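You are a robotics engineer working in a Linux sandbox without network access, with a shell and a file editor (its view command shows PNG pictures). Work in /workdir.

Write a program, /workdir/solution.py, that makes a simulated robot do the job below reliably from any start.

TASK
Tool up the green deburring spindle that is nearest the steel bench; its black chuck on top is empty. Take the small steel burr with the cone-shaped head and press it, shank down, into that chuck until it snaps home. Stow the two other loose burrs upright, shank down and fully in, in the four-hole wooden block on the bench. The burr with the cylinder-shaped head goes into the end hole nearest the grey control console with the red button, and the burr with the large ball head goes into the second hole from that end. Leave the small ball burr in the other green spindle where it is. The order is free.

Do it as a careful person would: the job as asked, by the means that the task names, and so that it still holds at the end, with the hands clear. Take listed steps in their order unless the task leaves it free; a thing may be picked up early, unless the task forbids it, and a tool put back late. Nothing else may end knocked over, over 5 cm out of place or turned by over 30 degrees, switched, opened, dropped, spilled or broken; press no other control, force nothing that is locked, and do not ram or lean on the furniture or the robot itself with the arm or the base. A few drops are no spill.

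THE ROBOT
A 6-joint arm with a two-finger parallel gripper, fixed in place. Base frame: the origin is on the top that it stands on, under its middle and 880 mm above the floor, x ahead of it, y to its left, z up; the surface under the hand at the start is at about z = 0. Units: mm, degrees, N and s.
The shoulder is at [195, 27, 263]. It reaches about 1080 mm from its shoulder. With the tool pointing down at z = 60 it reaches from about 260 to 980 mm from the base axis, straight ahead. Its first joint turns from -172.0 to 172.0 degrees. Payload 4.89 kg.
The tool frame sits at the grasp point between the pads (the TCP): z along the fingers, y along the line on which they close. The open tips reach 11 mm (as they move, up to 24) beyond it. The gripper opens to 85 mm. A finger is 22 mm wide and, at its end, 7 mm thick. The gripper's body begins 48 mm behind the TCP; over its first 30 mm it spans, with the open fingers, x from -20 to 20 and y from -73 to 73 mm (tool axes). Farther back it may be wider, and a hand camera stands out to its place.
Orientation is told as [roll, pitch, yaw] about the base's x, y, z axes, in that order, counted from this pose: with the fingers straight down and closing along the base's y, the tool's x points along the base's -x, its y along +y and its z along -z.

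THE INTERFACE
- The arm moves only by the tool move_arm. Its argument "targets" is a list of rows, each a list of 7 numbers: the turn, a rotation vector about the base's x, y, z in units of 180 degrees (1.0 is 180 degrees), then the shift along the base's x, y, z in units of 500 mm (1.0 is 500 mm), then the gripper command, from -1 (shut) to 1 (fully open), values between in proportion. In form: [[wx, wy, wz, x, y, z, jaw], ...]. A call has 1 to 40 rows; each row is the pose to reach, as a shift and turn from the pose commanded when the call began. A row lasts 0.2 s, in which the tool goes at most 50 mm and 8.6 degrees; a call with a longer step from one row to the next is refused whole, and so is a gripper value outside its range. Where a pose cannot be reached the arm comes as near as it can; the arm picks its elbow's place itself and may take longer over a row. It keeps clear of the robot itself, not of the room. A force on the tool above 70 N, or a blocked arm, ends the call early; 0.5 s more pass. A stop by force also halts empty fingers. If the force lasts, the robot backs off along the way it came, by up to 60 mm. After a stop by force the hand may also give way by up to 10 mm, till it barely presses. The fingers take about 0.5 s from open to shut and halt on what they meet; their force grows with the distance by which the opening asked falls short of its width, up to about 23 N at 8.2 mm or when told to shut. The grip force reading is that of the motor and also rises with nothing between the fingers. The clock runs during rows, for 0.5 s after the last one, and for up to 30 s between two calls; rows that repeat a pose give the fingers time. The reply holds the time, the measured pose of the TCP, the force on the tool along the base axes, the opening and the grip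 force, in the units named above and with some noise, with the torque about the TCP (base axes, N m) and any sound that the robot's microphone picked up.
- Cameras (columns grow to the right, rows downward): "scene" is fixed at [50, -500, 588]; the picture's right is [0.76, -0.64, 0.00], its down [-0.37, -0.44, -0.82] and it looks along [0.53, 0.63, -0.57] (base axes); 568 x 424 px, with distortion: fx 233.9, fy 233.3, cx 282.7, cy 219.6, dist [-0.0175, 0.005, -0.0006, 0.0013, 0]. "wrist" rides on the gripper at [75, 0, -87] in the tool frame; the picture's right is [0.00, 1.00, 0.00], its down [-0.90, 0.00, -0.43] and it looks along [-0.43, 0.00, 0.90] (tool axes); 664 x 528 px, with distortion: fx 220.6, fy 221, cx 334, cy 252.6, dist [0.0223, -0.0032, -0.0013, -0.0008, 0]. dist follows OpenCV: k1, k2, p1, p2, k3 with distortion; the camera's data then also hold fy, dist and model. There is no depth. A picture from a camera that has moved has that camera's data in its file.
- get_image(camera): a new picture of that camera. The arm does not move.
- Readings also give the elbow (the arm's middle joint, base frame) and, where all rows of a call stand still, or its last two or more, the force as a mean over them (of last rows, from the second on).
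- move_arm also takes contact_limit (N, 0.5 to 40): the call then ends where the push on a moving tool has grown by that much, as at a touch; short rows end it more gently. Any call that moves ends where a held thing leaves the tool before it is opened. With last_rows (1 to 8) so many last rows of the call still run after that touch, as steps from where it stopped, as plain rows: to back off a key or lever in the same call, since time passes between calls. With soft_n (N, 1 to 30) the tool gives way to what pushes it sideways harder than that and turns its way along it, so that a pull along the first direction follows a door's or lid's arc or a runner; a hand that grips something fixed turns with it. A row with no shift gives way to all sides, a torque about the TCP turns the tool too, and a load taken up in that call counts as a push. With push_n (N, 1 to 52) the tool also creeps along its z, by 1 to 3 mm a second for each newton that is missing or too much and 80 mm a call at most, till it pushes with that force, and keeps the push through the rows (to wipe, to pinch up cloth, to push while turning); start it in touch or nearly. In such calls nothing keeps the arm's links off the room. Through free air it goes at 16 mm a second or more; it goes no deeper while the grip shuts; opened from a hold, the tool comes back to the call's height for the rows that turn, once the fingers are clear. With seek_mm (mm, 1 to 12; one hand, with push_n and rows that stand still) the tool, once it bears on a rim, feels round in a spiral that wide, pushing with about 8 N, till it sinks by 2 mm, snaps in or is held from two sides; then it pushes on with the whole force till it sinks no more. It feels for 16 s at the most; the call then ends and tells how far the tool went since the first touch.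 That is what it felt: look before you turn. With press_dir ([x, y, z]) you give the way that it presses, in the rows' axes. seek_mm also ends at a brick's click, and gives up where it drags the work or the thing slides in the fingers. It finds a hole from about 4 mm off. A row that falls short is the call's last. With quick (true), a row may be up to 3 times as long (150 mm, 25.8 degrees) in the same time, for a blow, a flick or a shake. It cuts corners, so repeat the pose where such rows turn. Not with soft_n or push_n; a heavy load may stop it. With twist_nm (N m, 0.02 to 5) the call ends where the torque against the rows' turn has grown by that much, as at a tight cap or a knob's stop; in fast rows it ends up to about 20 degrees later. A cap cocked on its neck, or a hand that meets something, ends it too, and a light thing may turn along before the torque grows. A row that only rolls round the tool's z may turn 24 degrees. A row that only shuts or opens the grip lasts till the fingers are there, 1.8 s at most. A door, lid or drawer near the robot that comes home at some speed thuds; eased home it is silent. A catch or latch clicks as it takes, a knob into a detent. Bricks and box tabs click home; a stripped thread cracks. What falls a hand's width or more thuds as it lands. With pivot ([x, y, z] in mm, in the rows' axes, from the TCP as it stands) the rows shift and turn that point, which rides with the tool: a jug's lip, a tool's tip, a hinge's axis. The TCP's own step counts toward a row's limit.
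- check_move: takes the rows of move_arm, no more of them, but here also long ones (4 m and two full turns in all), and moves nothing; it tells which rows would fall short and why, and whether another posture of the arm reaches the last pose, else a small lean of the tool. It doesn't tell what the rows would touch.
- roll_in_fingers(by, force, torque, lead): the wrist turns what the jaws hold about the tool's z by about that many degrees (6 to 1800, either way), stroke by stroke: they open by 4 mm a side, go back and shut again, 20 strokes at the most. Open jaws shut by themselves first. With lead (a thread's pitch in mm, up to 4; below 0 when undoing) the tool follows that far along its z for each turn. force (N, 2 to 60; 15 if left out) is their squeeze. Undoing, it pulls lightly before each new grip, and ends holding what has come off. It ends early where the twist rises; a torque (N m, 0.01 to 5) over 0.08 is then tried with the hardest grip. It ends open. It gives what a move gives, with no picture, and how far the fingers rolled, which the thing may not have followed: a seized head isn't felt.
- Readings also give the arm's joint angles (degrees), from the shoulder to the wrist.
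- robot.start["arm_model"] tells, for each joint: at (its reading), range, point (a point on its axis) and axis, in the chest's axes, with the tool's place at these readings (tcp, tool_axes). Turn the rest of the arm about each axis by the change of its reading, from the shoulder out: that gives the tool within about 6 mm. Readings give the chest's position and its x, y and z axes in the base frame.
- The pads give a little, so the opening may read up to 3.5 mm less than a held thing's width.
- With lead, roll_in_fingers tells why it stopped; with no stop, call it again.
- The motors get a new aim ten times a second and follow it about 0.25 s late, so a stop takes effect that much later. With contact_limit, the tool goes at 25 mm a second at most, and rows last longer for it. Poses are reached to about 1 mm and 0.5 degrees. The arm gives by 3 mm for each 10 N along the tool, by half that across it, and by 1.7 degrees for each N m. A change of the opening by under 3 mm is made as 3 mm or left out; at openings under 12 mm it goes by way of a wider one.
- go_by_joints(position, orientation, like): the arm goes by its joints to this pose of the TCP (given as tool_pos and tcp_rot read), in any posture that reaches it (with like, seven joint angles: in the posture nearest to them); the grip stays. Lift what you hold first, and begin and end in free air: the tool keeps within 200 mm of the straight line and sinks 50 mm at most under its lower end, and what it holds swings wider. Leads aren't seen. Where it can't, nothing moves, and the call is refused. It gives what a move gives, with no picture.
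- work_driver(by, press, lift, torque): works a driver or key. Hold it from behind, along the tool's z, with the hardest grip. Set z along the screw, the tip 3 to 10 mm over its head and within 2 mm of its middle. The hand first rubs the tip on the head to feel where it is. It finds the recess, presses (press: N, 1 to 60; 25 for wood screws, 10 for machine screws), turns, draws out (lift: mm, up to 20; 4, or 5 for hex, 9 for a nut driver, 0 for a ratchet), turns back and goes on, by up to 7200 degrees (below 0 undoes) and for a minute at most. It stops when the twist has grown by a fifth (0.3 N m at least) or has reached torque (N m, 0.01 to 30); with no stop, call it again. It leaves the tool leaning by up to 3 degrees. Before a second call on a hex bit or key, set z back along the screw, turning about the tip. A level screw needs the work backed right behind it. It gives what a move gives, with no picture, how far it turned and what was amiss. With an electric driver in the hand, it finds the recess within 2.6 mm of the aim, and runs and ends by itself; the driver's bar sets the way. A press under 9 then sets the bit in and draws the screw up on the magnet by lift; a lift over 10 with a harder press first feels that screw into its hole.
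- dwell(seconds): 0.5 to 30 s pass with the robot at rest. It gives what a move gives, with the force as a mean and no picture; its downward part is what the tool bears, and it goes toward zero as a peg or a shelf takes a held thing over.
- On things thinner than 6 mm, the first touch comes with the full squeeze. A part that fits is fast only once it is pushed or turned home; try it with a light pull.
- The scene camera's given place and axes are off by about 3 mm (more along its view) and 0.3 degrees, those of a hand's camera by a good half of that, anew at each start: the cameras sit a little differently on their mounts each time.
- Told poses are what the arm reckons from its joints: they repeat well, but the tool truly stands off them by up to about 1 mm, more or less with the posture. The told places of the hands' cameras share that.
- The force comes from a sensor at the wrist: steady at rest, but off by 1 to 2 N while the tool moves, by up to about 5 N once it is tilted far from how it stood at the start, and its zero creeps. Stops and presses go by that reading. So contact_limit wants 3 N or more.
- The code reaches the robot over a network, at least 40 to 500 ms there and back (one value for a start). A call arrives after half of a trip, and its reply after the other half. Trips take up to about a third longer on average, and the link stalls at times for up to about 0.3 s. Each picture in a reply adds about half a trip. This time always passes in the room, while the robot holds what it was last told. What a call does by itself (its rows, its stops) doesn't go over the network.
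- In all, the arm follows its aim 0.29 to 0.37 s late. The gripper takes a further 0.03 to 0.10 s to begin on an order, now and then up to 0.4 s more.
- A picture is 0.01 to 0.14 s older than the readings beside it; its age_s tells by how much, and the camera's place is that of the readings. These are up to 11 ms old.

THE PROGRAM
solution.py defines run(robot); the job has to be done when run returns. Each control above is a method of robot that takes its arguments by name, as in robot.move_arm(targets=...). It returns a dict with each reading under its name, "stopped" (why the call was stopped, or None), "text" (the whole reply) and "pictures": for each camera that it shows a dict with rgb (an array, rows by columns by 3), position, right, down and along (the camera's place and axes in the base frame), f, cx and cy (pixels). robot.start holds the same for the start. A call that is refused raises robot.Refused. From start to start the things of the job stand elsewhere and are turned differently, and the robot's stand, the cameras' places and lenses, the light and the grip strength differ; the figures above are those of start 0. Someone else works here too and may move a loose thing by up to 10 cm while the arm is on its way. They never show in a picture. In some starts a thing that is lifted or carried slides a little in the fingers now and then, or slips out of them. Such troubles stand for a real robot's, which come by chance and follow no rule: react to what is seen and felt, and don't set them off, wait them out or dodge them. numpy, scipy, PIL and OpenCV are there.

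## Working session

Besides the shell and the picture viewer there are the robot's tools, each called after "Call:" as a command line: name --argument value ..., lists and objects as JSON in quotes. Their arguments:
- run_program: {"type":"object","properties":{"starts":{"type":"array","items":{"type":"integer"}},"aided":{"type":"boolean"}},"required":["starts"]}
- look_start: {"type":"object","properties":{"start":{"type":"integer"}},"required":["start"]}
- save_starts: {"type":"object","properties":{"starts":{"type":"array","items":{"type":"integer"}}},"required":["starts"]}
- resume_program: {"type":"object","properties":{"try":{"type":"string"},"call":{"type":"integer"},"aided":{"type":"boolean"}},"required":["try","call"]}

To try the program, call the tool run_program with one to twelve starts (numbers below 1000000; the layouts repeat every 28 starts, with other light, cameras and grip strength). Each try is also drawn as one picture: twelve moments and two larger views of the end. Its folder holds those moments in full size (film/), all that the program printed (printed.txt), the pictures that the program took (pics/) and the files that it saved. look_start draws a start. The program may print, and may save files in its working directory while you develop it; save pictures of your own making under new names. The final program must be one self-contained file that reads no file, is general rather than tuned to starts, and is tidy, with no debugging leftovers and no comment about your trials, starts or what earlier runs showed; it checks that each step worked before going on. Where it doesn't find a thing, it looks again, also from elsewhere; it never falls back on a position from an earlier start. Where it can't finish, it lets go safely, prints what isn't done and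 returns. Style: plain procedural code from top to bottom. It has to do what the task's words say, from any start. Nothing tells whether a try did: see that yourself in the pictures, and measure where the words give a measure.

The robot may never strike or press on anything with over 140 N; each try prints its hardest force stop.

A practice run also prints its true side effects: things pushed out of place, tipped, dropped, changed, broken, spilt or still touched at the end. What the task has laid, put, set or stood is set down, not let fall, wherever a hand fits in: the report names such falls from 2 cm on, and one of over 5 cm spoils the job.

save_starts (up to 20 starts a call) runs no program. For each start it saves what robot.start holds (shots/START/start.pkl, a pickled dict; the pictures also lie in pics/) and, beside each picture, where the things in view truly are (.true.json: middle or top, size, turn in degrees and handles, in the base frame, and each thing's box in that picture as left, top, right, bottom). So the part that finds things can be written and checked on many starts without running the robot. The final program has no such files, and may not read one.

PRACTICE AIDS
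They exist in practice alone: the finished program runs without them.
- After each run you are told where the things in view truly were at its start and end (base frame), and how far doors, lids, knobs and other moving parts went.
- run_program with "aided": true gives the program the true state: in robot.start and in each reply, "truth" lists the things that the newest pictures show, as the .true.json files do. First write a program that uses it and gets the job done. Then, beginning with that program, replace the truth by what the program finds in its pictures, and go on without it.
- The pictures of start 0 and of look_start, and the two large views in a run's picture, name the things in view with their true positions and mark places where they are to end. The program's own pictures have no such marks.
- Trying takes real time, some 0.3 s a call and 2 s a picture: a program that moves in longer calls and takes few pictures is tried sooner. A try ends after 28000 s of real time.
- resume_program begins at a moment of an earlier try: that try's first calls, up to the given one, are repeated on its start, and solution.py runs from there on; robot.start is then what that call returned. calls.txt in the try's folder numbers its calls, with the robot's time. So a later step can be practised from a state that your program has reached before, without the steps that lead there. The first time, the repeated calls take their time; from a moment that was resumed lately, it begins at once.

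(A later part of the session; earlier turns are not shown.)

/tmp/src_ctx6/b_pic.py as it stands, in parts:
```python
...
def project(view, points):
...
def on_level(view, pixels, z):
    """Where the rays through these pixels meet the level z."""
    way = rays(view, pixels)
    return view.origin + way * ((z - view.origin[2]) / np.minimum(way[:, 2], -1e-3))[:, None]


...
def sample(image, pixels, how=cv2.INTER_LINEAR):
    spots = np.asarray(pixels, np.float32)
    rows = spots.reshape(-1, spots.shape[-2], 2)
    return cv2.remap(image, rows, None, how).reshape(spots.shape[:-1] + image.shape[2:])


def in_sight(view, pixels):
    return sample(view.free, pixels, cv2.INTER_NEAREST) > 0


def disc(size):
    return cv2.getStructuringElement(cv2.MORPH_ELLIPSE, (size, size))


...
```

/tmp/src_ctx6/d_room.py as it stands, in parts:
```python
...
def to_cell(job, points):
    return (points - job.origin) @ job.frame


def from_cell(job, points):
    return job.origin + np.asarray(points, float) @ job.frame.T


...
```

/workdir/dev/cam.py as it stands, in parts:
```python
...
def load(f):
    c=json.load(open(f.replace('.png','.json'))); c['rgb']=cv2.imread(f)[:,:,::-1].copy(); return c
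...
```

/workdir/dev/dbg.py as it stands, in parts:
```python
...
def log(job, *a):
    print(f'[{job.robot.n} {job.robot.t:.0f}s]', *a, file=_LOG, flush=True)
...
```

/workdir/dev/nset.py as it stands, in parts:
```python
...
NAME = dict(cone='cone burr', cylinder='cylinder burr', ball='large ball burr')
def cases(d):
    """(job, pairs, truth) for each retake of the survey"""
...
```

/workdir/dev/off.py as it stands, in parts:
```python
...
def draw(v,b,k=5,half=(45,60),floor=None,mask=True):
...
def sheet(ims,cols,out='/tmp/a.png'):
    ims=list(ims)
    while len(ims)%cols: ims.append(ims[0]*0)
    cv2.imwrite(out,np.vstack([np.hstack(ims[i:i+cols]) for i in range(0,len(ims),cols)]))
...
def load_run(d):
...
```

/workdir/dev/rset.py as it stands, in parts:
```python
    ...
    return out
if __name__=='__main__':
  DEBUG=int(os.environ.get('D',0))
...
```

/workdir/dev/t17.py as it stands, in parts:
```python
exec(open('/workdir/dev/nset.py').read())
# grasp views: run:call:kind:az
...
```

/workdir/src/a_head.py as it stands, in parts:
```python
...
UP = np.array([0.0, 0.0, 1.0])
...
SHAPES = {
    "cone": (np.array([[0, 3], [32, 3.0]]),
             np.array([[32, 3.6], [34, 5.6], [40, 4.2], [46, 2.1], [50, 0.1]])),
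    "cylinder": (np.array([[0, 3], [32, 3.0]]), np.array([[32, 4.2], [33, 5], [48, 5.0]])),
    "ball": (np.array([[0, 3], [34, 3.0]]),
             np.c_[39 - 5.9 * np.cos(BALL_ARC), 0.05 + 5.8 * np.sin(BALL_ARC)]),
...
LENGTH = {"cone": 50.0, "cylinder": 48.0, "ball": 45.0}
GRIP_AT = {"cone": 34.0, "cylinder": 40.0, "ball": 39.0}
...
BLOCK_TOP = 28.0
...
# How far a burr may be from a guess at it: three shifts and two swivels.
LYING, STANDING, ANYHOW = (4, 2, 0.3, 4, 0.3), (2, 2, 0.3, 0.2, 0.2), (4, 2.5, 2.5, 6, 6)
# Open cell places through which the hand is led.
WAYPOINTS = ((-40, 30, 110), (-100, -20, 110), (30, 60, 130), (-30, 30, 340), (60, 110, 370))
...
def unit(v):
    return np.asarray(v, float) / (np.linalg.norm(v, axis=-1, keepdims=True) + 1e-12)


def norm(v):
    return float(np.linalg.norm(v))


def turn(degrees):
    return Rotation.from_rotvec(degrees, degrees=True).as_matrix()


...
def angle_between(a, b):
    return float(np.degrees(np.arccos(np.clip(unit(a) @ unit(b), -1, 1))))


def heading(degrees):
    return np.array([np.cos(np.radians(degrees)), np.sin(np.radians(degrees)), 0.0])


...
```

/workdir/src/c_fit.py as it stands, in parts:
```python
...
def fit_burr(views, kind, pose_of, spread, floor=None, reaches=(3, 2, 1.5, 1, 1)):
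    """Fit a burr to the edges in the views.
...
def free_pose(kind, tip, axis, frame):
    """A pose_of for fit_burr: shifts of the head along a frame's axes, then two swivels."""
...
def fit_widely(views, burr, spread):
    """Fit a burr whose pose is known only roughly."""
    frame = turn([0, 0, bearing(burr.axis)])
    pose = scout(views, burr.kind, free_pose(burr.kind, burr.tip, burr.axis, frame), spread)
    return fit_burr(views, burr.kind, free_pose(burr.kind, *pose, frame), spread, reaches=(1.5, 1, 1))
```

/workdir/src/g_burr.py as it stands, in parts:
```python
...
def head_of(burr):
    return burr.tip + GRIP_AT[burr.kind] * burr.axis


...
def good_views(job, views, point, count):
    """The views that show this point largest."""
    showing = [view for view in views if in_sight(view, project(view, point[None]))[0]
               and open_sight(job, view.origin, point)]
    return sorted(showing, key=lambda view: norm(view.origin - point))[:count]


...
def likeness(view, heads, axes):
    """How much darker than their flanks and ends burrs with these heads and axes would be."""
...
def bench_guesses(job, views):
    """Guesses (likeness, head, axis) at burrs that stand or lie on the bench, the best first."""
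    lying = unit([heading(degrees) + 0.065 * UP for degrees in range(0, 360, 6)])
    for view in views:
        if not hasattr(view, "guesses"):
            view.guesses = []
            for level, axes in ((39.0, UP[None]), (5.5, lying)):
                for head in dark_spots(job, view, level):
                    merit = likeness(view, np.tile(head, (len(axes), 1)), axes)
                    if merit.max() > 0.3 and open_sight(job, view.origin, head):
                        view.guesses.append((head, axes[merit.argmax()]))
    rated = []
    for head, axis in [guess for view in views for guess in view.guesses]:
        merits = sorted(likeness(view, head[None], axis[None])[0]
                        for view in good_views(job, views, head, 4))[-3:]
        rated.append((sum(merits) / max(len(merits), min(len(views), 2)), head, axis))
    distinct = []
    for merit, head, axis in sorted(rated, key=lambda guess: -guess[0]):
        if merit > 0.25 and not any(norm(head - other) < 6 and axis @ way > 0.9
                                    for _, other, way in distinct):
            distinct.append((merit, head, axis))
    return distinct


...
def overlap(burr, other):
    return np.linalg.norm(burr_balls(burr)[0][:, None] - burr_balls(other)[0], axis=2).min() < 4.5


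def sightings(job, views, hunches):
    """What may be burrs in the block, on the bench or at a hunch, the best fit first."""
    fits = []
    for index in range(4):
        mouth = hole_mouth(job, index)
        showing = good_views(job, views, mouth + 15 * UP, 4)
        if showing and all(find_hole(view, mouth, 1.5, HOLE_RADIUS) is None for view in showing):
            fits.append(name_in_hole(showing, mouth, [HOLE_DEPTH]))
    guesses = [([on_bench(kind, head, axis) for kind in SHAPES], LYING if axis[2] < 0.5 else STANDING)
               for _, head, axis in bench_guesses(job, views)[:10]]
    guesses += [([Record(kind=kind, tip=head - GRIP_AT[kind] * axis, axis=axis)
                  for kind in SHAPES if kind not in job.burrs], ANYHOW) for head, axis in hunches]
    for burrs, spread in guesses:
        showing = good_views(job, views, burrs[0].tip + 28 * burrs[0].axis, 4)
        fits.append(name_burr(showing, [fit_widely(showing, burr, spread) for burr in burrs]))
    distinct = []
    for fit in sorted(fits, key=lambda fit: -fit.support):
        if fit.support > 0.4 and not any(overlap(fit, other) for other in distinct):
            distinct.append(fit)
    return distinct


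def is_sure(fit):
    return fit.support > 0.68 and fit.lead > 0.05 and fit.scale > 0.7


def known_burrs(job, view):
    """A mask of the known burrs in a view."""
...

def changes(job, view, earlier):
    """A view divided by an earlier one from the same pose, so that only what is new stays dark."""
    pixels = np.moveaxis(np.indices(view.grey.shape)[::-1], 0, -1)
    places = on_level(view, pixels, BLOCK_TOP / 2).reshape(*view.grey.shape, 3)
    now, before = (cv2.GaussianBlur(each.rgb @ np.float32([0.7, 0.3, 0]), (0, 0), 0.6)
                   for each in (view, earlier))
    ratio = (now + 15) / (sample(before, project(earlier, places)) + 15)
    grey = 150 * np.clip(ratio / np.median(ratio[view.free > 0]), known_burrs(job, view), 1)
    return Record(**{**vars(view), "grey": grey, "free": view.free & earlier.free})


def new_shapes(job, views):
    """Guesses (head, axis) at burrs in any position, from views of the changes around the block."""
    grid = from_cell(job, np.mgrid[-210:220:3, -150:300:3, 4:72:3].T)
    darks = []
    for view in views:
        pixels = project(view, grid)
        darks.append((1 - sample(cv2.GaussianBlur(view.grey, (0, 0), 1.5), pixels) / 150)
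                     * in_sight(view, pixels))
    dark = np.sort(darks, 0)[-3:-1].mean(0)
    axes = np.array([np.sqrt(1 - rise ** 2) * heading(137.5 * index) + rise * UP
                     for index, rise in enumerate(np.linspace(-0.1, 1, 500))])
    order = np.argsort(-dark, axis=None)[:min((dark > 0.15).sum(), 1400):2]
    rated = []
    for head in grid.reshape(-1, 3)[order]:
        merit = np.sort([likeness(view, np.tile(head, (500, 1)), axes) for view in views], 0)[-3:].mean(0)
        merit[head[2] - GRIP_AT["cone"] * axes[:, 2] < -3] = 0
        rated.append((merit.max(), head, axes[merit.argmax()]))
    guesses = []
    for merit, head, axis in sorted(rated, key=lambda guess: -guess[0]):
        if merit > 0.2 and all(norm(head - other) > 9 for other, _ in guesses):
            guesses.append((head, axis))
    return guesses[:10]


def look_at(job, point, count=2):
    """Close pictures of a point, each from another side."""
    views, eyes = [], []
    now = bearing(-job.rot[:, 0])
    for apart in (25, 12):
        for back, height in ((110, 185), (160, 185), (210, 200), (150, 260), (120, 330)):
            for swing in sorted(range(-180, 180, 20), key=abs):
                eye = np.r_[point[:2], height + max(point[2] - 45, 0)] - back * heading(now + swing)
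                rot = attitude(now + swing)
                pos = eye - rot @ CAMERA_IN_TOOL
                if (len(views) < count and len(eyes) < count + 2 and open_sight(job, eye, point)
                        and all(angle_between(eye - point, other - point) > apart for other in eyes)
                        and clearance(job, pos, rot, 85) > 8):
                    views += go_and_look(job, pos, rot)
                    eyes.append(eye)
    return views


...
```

```bash
cd /workdir; cat dev/t12.py; grep -E "sight" runs/052_start50/log.txt | awk -F'[][ ]' '$2>300' | sed -E 's/ +/ /g; s/\.( |\])/\1/g' | cut -c1-260 | sed -n '1,4p;26,29p' ; grep -E "sight" runs/052_start50/log.txt | awk -F'[][ ]' '$2>620' | sed -E 's/ +/ /g; s/\.( |\])/\1/g' | cut -c1-260 | head -4
```

```text
exec(open('/workdir/dev/off.py').read())
# crops around a cell point: run x y z calls...
d=sys.argv[1]; job,V=load_run('/workdir/runs/'+d); c=np.array(list(map(float,sys.argv[2].split(','))))
lo,hi=int(sys.argv[3]),int(sys.argv[4]); ims=[]
for v in V:
    if lo<=v.meta['n']<=hi:
        p=project(v,from_cell(job,c)[None])[0]
        if not(0<p[0]<664 and 0<p[1]<400): continue
        k=3; M=np.array([[k,0,-(p[0]-50)*k],[0,k,-(p[1]-50)*k]],float)
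        im=cv2.warpAffine((255*(v.rgb[:,:,::-1]/255.)**.8).astype(np.uint8),M,(100*k,100*k),flags=cv2.INTER_CUBIC)
        cv2.putText(im,str(v.meta['n']),(2,14),0,.5,(0,0,255)); ims.append(im)
sheet(ims[:12],4)
[322 877s] sight ['bal [-66 107 4] 0.88 0.22 1.4', 'con [-25 -20 5] 0.72 0.16 1.2', 'cyl [104 44 6] 0.45 0.10 0.0', 'cyl [104 358 4] 0.43 0.09 0.0', 'cyl [ 4 56 30] 0.41 0.01 0.0']
[328 897s] sight ['bal [-66 107 5] 0.89 0.24 1.4', 'con [-25 -20 5] 0.72 0.16 1.2', 'cyl [104 358 4] 0.43 0.09 0.0']
[334 915s] sight ['bal [-66 107 5] 0.88 0.21 1.3', 'con [-25 -19 5] 0.72 0.17 1.2', 'cyl [104 45 5] 0.53 0.15 0.0', 'cyl [-8 27 32] 0.47 0.09 0.0']
[343 954s] sight ['bal [-66 107 5] 0.89 0.22 1.3', 'con [-25 -19 6] 0.76 0.14 1.2', 'cyl [-8 27 32] 0.45 0.09 0.0', 'cyl [104 85 4] 0.42 0.03 0.0']
[444 1321s] sight ['bal [57 26 5] 0.75 0.14 1.0', 'con [-25 -19 5] 0.69 0.15 1.0', 'cyl [105 81 3] 0.47 0.02 0.0', 'cyl [ 3 56 32] 0.45 0.03 0.0']
[447 1335s] sight ['bal [56 26 6] 0.70 0.11 0.8', 'con [-25 -19 5] 0.68 0.31 1.0', 'cyl [104 45 4] 0.50 0.11 0.8', 'cyl [ 4 57 29] 0.45 0.03 0.0']
[449 1342s] sight ['bal [56 26 5] 0.74 0.07 0.9', 'con [-25 -19 5] 0.66 0.17 1.0', 'cyl [104 81 5] 0.44 0.06 0.0', 'cyl [ 4 57 25] 0.42 0.01 0.0']
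[452 1355s] sight ['bal [57 26 5] 0.80 0.12 0.9', 'con [-25 -19 5] 0.66 0.17 1.0', 'cyl [105 81 3] 0.49 0.10 0.0', 'cyl [ 4 57 27] 0.44 0.02 0.0']
[643 1963s] sight ['con [-25 -20 5] 0.67 0.07 1.2', 'bal [-37 65 5] 0.47 0.08 1.2', 'cyl [-8 27 31] 0.41 0.06 0.0', 'cyl [104 80 6] 0.40 0.03 0.0', 'cyl [104 358 4] 0.40 0.09 0.0']
[649 1983s] sight ['con [-25 -20 4] 0.71 0.08 1.2', 'cyl [104 179 6] 0.45 0.11 0.0', 'cyl [-8 27 32] 0.44 0.10 0.0', 'cyl [104 358 4] 0.40 0.09 0.0']
[655 1998s] sight ['con [-25 -19 5] 0.67 0.09 1.2', 'bal [-10 24 32] 0.45 0.00 0.0']
[661 2015s] sight ['con [-25 -19 5] 0.69 0.11 1.0', 'cyl [-8 26 30] 0.47 0.02 0.0', 'con [106 65 7] 0.43 0.11 0.0']
```

```bash
cd /workdir; python3 dev/t12.py 052_start50 -10,45,25 620 650
```

```text
(no output)
```

View /tmp/a.png

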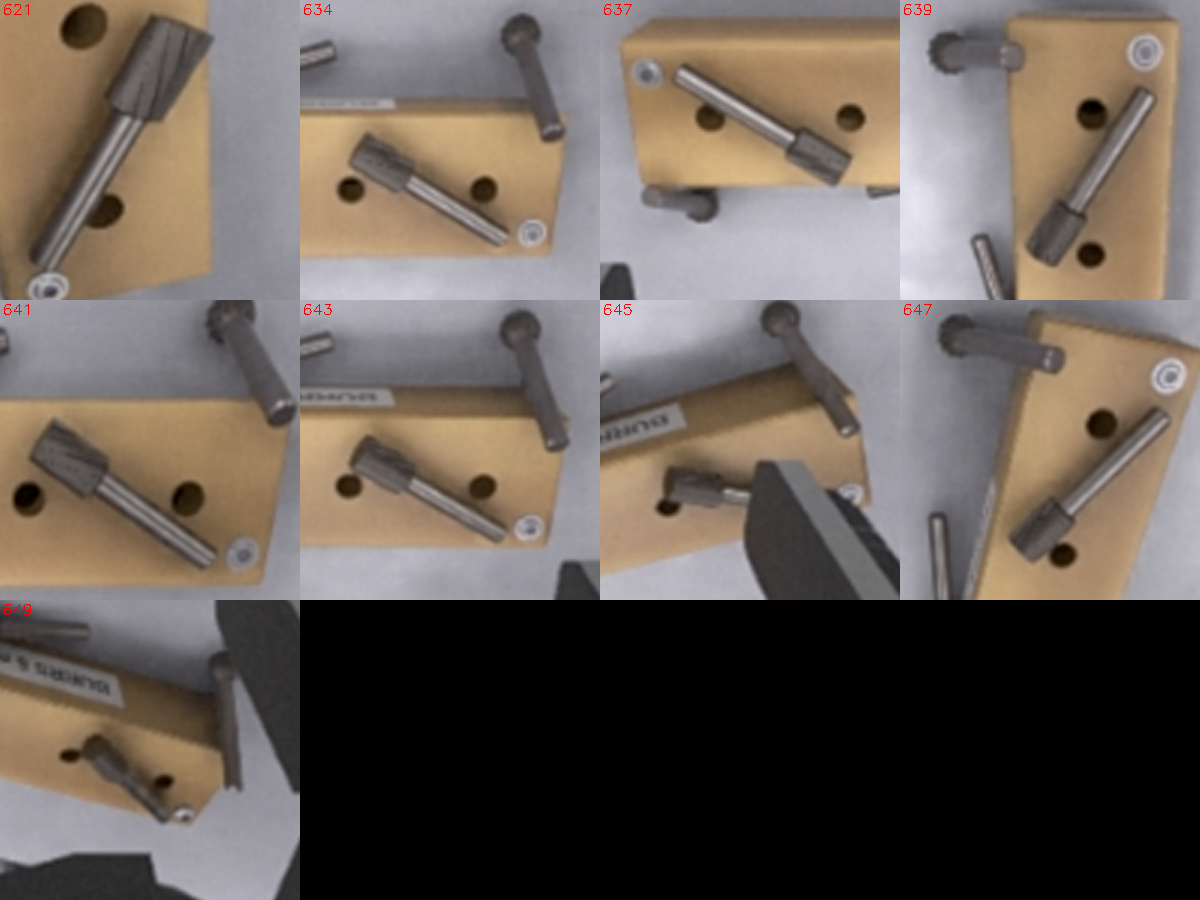

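```bash
cd /workdir; cat dev/nset.py; cat > dev/t21.py <<'EOF'
exec(open('/workdir/dev/off.py').read())
job,V=load_run('/workdir/runs/052_start50'); job.done=set(); job.tried={k:[] for k in SHAPES}
print([v.meta['n'] for v in V if v.meta['n']<45], [v.meta['n'] for v in V if 305<v.meta['n']<345])
EOF
python3 dev/t21.py
```

```text
exec(open('/workdir/dev/off.py').read())
NAME = dict(cone='cone burr', cylinder='cylinder burr', ball='large ball burr')
def cases(d):
    """(job, pairs, truth) for each retake of the survey"""
    job,V=load_run(d)
    # survey: first five views with camera under z 260
    S=[v for v in V if v.origin[2]<300][:5]
    i=V.index(S[-1]) if False else [k for k,v in enumerate(V) if v is S[-1]][0]
    out=[]; cur=[]
    for v in V[i+1:]:
        m=[s for s in S if pose_distance((s.pos,s.rot),(v.pos,v.rot))<6]
        if m and all(m[0] is not p[1] for p in cur): cur.append((v,m[0]))
        else:
            if len(cur)>=4: out.append(cur)
            cur=[(v,m[0])] if m else []
    if len(cur)>=4: out.append(cur)
    return job,out
[2, 4, 7, 9, 11, 13, 16, 18, 20, 22, 24, 26, 28, 30, 33, 35, 38] [313, 316, 318, 320, 322, 324, 326, 328, 330, 332, 334, 336, 340, 343]
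```

```bash
cd /workdir; cat > dev/t21.py <<'EOF'
exec(open('/workdir/dev/nset.py').read())
job,C=cases('/workdir/runs/052_start50'); job.done=set(); job.tried={k:[] for k in SHAPES}
pairs=[c for c in C if 310<c[0][0].meta['n']<325][0]
for v,e in pairs: e.rgb=cv2.inpaint(e.rgb,known_burrs(job,e),3,cv2.INPAINT_TELEA)
job.burrs={}
ch=[changes(job,*p) for p in pairs]; views=[v for v,_ in pairs]
for h,a in new_shapes(job,ch): print(to_cell(job,h).round(),(a@job.frame).round(2))
ax=unit(job.frame@[-8,-16,1]); b=Record(kind='cylinder',tip=from_cell(job,[0,41,32])-24*ax,axis=ax)
f=fit_widely(views,b,ANYHOW); print(f.support,f.supports,to_cell(job,head_of(f)),f.axis@job.frame)
ims=[draw(v,f,4,(35,35),mask=False) for v in views]
for v in ch: v.rgb=np.repeat(v.grey[...,None],3,2)*1.5
sheet(ims+[draw(v,f,4,(35,35),mask=False) for v in ch],5)
EOF
python3 dev/t21.py
```

```text
[-27.   3.  10.] [-0.13  0.99  0.11]
[-66. 102.  10.] [0.93 0.33 0.16]
[ 0. 51. 31.] [-0.32 -0.32  0.89]
[-3. 48. 46.] [-0.21 -0.27  0.94]
[-24. -21.   4.] [ 0.17 -0.98  0.07]
[-24. -12.  19.] [ 0.2  -0.75  0.63]
[-60. 108.   4.] [0.9  0.42 0.08]
[-24. -21.  16.] [ 0.16 -0.91  0.38]
[-30.  12.   7.] [-0.21  0.98  0.03]
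[-24. -12.   7.] [ 0.26 -0.97 -0.01]
0.7609280505680093 [0.76 0.72 0.73 0.75 0.77] [-8.05 26.86 32.42] [-0.54 -0.84  0.06]
```

View /tmp/a.png

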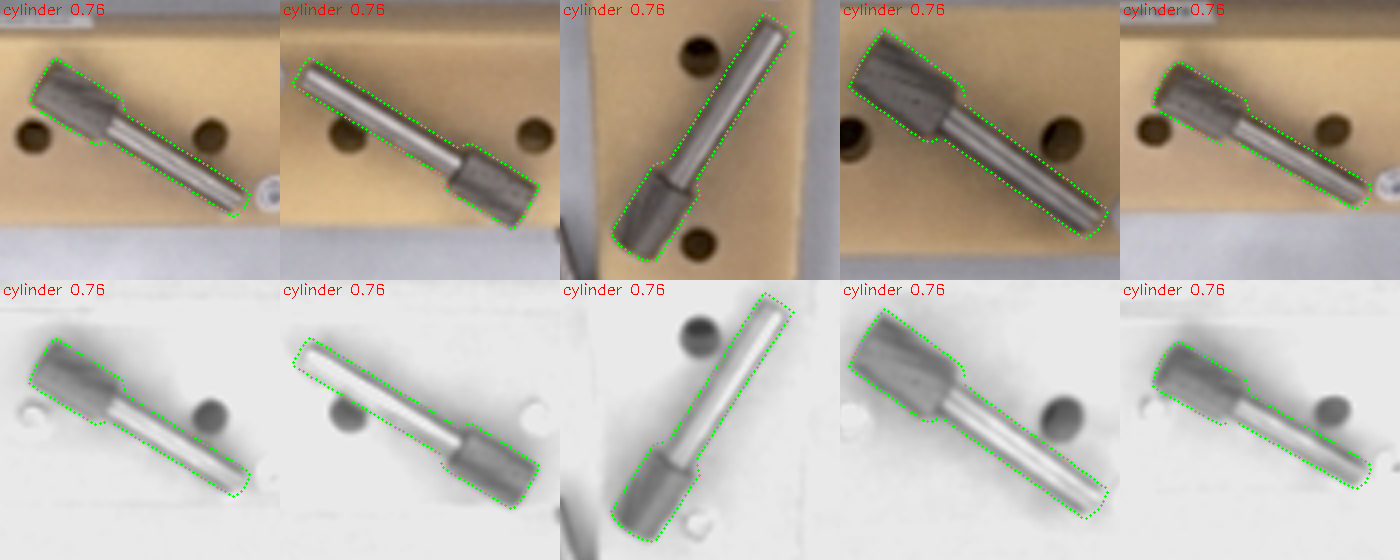

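```bash
cd /workdir; nproc; free -g | head -2; cat > dev/t22.py <<'EOF'
import os; os.environ['OMP_NUM_THREADS']='1'; os.environ['OPENBLAS_NUM_THREADS']='1'
exec(open('/workdir/dev/nset.py').read())
import re, time
from multiprocessing import Pool
cv2.setNumThreads(1)
def mid(b): return b.tip+LENGTH[b.kind]/2*b.axis
def from_truth(job,views,kind,t):
    c=np.array(t['centre']); tilt=np.radians(t.get('tilt') or 0); best=None
    show=good_views(job,views,c+3*UP,4)
    if not show: return None
    for az in (range(0,360,12) if tilt>.1 else [0]):
        ax=np.sin(tilt)*heading(az)+np.cos(tilt)*UP
        b=Record(kind=kind,tip=c-LENGTH[kind]/2*ax,axis=ax)
        f=fit_burr(show,kind,free_pose(kind,b.tip,ax,turn([0,0,az])),(1,1,1,4,1),floor=29.5 if tilt<.1 and 5<b.tip[2]<20 else None,reaches=(3,1.5,1))
        if best is None or f.support>best.support: best=f
    return best
def one(d):
    job,C=cases(d); job.done=set(); job.tried={k:[] for k in SHAPES}
    found=[(int(m[1]),m[2]) for m in re.finditer(r'\[(\d+) \d+s\] REFOUND (\w+)',open(d+'/log.txt').read())]
    for e in {id(e):e for c in C for _,e in c}.values(): e.rgb=cv2.inpaint(e.rgb,known_burrs(job,e),3,cv2.INPAINT_TELEA)
    cf=f'/tmp/cache_{os.path.basename(d)}.pkl'; cache=pickle.load(open(cf,'rb')) if os.path.exists(cf) else {}
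    out=[]
    for pairs in C:
        n=pairs[-1][0].meta['n']; kind=[k for m,k in found if m>=n]
        if not kind: continue
        kind=kind[0]; views=[v for v,_ in pairs]; T=views[-1].meta['truth']
        if n not in cache: cache[n]={k:from_truth(job,views,k,T[NAME[k]]) for k in SHAPES if NAME[k] in T}
        if not cache[n].get(kind): continue
        job.burrs={k:b for k,b in cache[n].items() if k!=kind and b and b.support>.45}
        t0=time.time(); H=new_shapes(job,[changes(job,*p) for p in pairs]); S=sightings(job,views,H); t0=time.time()-t0
        hit=[f for f in S if f.kind==kind and norm(mid(f)-T[NAME[kind]]['centre'])<3]
        b=cache[n][kind]; rank=[i for i,(h,a) in enumerate(H) if norm(h-head_of(b))<9 and angle_between(a,b.axis)<16]
        out.append((d[-11:],n,kind,to_cell(job,np.array(T[NAME[kind]]['centre'])).round(),T[NAME[kind]].get('tilt'),round(b.support,2),rank[:1],hit and (round(hit[0].support,2),round(hit[0].lead,2),is_sure(hit[0])),round(t0)))
    pickle.dump(cache,open(cf,'wb')); return out
if __name__=='__main__':
    ds=sorted(glob.glob('/workdir/runs/043_*')+glob.glob('/workdir/runs/052_*')+['/workdir/runs/044_start14','/workdir/runs/047_start46','/workdir/runs/047_start56','/workdir/runs/044_start2'])
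    with Pool(4) as p: R=sum(p.map(one,ds,1),[])
    for r in R:
        if not r[7] or not r[7][2]: print(*r)
    print(len(R),'hit',sum(bool(r[7]) for r in R),'sure',sum(bool(r[7]) and bool(r[7][2]) for r in R),'hunch',sum(bool(r[6]) for r in R),'first',sum(r[6]==[0] for r in R),'time',np.mean([r[8] for r in R]))
EOF
time python3 dev/t22.py
```

```text
2
               total        used        free      shared  buff/cache   available
Mem:               3           0           3           0           0           3
052_start50 322 cylinder [ 0. 41. 32.] 87 0.75 [] [] 7
052_start50 470 cylinder [ 0. 41. 32.] 87 0.74 [5] [] 5
052_start50 643 ball [-28.  67.  20.] 148 0.81 [] [] 4
56 hit 53 sure 53 hunch 52 first 39 time 6.767857142857143
real	2m41.237s
user	5m15.709s
sys	0m2.715s
```

```bash
cd /workdir; python3 - <<'EOF'
p='src/g_burr.py'; s=open(p).read()
old=s[s.index("def changes(job"):s.index("def look_at")]
new='''def changes(job, view, earlier):
    """A view divided by an earlier one from the same pose, so that only what is new stays dark."""
    pixels = np.moveaxis(np.indices(view.grey.shape)[::-1], 0, -1)
    places = on_level(view, pixels, BLOCK_TOP / 2).reshape(*view.grey.shape, 3)
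    now, before = (cv2.GaussianBlur(each.rgb + np.float32(15), (0, 0), 0.6) for each in (view, earlier))
    ratio = now / sample(before, project(earlier, places))
    red, green, blue = np.moveaxis(ratio / np.median(ratio[view.free > 0], axis=0), 2, 0)
    # Steel is less red than wood, and the glint along a shank is a thin line.
    shade = cv2.morphologyEx(np.minimum(0.7 * red + 0.3 * green, red / blue), cv2.MORPH_OPEN, disc(5))
    grey = 150 * np.clip(shade, known_burrs(job, view), 1)
    return Record(**{**vars(view), "grey": grey, "free": view.free & earlier.free})


def new_shapes(job, views):
    """Guesses (head, axis) at burrs in any position, from views of the changes around the block."""
    grid = from_cell(job, np.mgrid[-210:220:3, -150:300:3, 4:72:3].T)
    darks = []
    for view in views:
        pixels = project(view, grid)
        darks.append((1 - sample(cv2.GaussianBlur(view.grey, (0, 0), 1.5), pixels) / 150)
                     * in_sight(view, pixels))
    dark = np.sort(darks, 0)[-3:-1].mean(0)
    every_way = np.array([np.sqrt(1 - rise ** 2) * heading(137.5 * index) + rise * UP
                          for index, rise in enumerate(np.linspace(-1, 1, 900))])
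    order = np.argsort(-dark, axis=None)[:min((dark > 0.15).sum(), 1400):2]
    rated = []
    for head in grid.reshape(-1, 3)[order]:
        # The tip is not below the bench, and points up only from a head that rests on the bench.
        tips = head[2] - GRIP_AT["cone"] * every_way[:, 2]
        axes = every_way[(tips > -3) & (tips < head[2] + (4 if head[2] > 11 else 50))]
        merits = [likeness(view, np.tile(head, (len(axes), 1)), axes) for view in views]
        merit = np.sort(merits, 0)[-3:].mean(0)
        rated.append((merit.max(), head, axes[merit.argmax()]))
    guesses = []
    for merit, head, axis in sorted(rated, key=lambda guess: -guess[0]):
        if merit > 0.2 and all(norm(head - other) > 9 for other, _ in guesses):
            guesses.append((head, axis))
    return guesses[:10]


'''
open(p,'w').write(s.replace(old,new))
EOF
sed -i 's/Pool(4)/Pool(2)/' dev/t22.py; time python3 dev/t22.py
```

```text
052_start50 322 cylinder [ 0. 41. 32.] 87 0.75 [4] [] 5
052_start50 470 cylinder [ 0. 41. 32.] 87 0.74 [8] [] 5
56 hit 54 sure 54 hunch 52 first 34 time 4.25/workdir/src/g_burr.py:169: RuntimeWarning: divide by zero encountered in divide
  ratio = now / sample(before, project(earlier, places))
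/workdir/src/g_burr.py:169: RuntimeWarning: divide by zero encountered in divide
  ratio = now / sample(before, project(earlier, places))
/workdir/src/g_burr.py:172: RuntimeWarning: invalid value encountered in divide
  shade = cv2.morphologyEx(np.minimum(0.7 * red + 0.3 * green, red / blue), cv2.MORPH_OPEN, disc(5))
/workdir/src/g_burr.py:172: RuntimeWarning: invalid value encountered in divide
  shade = cv2.morphologyEx(np.minimum(0.7 * red + 0.3 * green, red / blue), cv2.MORPH_OPEN, disc(5))

real	2m33.849s
user	4m17.211s
sys	0m1.355s
```

```bash
cd /workdir; python3 - <<'EOF'
p='src/g_burr.py'; s=open(p).read()
s=s.replace('''    now, before = (cv2.GaussianBlur(each.rgb + np.float32(15), (0, 0), 0.6) for each in (view, earlier))
    ratio = now / sample(before, project(earlier, places))
''','''    now, before = (cv2.GaussianBlur(np.float32(each.rgb), (0, 0), 0.6) for each in (view, earlier))
    ratio = (now + 15) / (sample(before, project(earlier, places)) + 15)
''')
open(p,'w').write(s)
EOF
sed -i "s/^job.burrs={}/job.burrs={k:b for k,b in pickle.load(open('\/tmp\/cache_052_start50.pkl','rb'))[322].items() if k!='cylinder'}/" dev/t21.py; python3 dev/t21.py
```

```text
[ 0. 48. 37.] [0.31 0.85 0.42]
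[ 6. 57. 34.] [0.42 0.89 0.18]
[ 6. 57. 10.] [ 0.29  0.26 -0.92]
[-3. 48. 49.] [-0.19 -0.19  0.96]
[-12.  21.  34.] [-0.45 -0.86  0.22]
[ 3. 33. 10.] [ 0.54  0.34 -0.77]
[-12.  33.  55.] [-0.06  0.36  0.93]
[-9. 30. 43.] [0.01 0.28 0.96]
[-9. 39. 49.] [0.09 0.69 0.72]
[-3. 54. 31.] [-0.52 -0.09  0.85]
0.7609280505680093 [0.76 0.72 0.73 0.75 0.77] [-8.05 26.86 32.42] [-0.54 -0.84  0.06]
```

View /tmp/a.png

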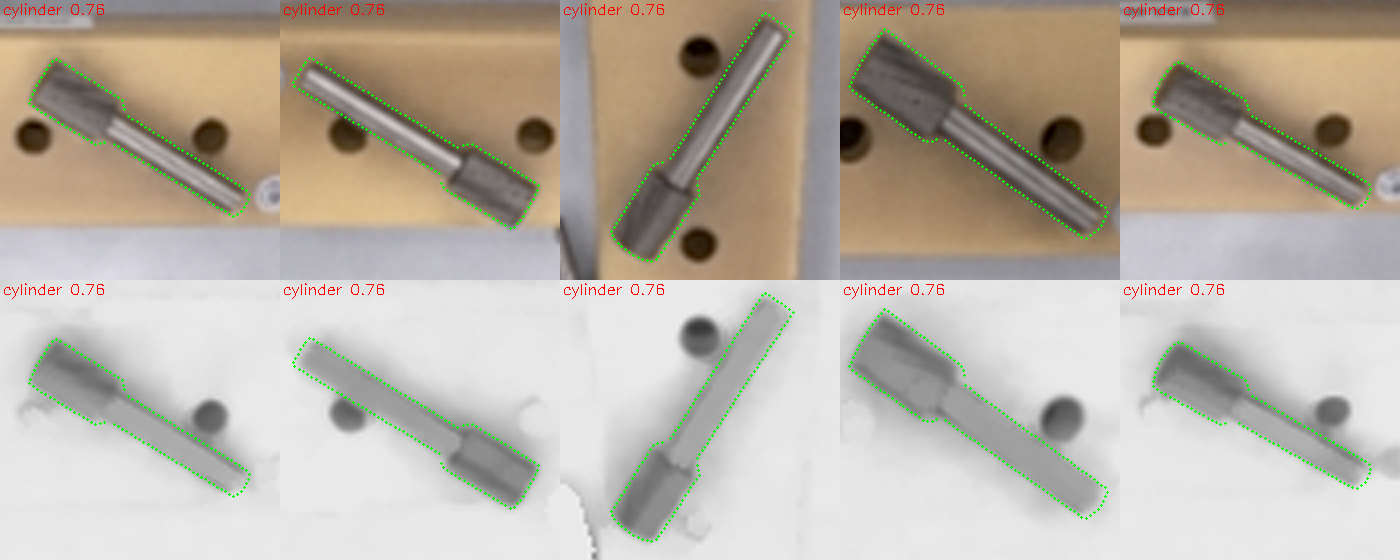

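```bash
cd /workdir; python3 - <<'EOF'
p='src/g_burr.py'; s=open(p).read()
s=s.replace('''    return guesses[:10]


def look_at''','''    fits = [fit_widely(good_views(job, views, head, 4),
                       Record(kind=kind, tip=head - 14 * axis - LENGTH[kind] / 2 * way, axis=way), ROUGHLY)
            for head, axis in guesses[:10] for way in (axis, -axis) for kind in SHAPES.keys() - job.burrs]
    return [(head_of(fit), fit.axis) for fit in best_apart(fits, 0.2)[:4]] + guesses[:6]


def look_at''')
s=s.replace('''def sightings(job''','''def best_apart(fits, least):
    """The fits with this support at least that no better one overlaps, the best first."""
    kept = []
    for fit in sorted(fits, key=lambda fit: -fit.support):
        if fit.support > least and not any(overlap(fit, other) for other in kept):
            kept.append(fit)
    return kept


def sightings(job''')
s=s.replace('''    distinct = []
    for fit in sorted(fits, key=lambda fit: -fit.support):
        if fit.support > 0.4 and not any(overlap(fit, other) for other in distinct):
            distinct.append(fit)
    return distinct
''','''    return best_apart(fits, 0.4)
''')
s=s.replace("SHAPES.keys() - job.burrs]","SHAPES if kind not in job.burrs]")
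open(p,'w').write(s)
p='src/a_head.py'; s=open(p).read()
s=s.replace('''LYING, STANDING, ANYHOW = (4, 2, 0.3, 4, 0.3), (2, 2, 0.3, 0.2, 0.2), (4, 2.5, 2.5, 6, 6)
''','''LYING, STANDING = (4, 2, 0.3, 4, 0.3), (2, 2, 0.3, 0.2, 0.2)
ANYHOW, ROUGHLY = (4, 2.5, 2.5, 6, 6), (6, 3, 3.5, 7, 9)
''')
open(p,'w').write(s)
EOF
time python3 dev/t22.py
```

```text
56 hit 56 sure 56 hunch 56 first 56 time 5.321428571428571
real	3m12.154s
user	5m18.782s
sys	0m1.987s
```

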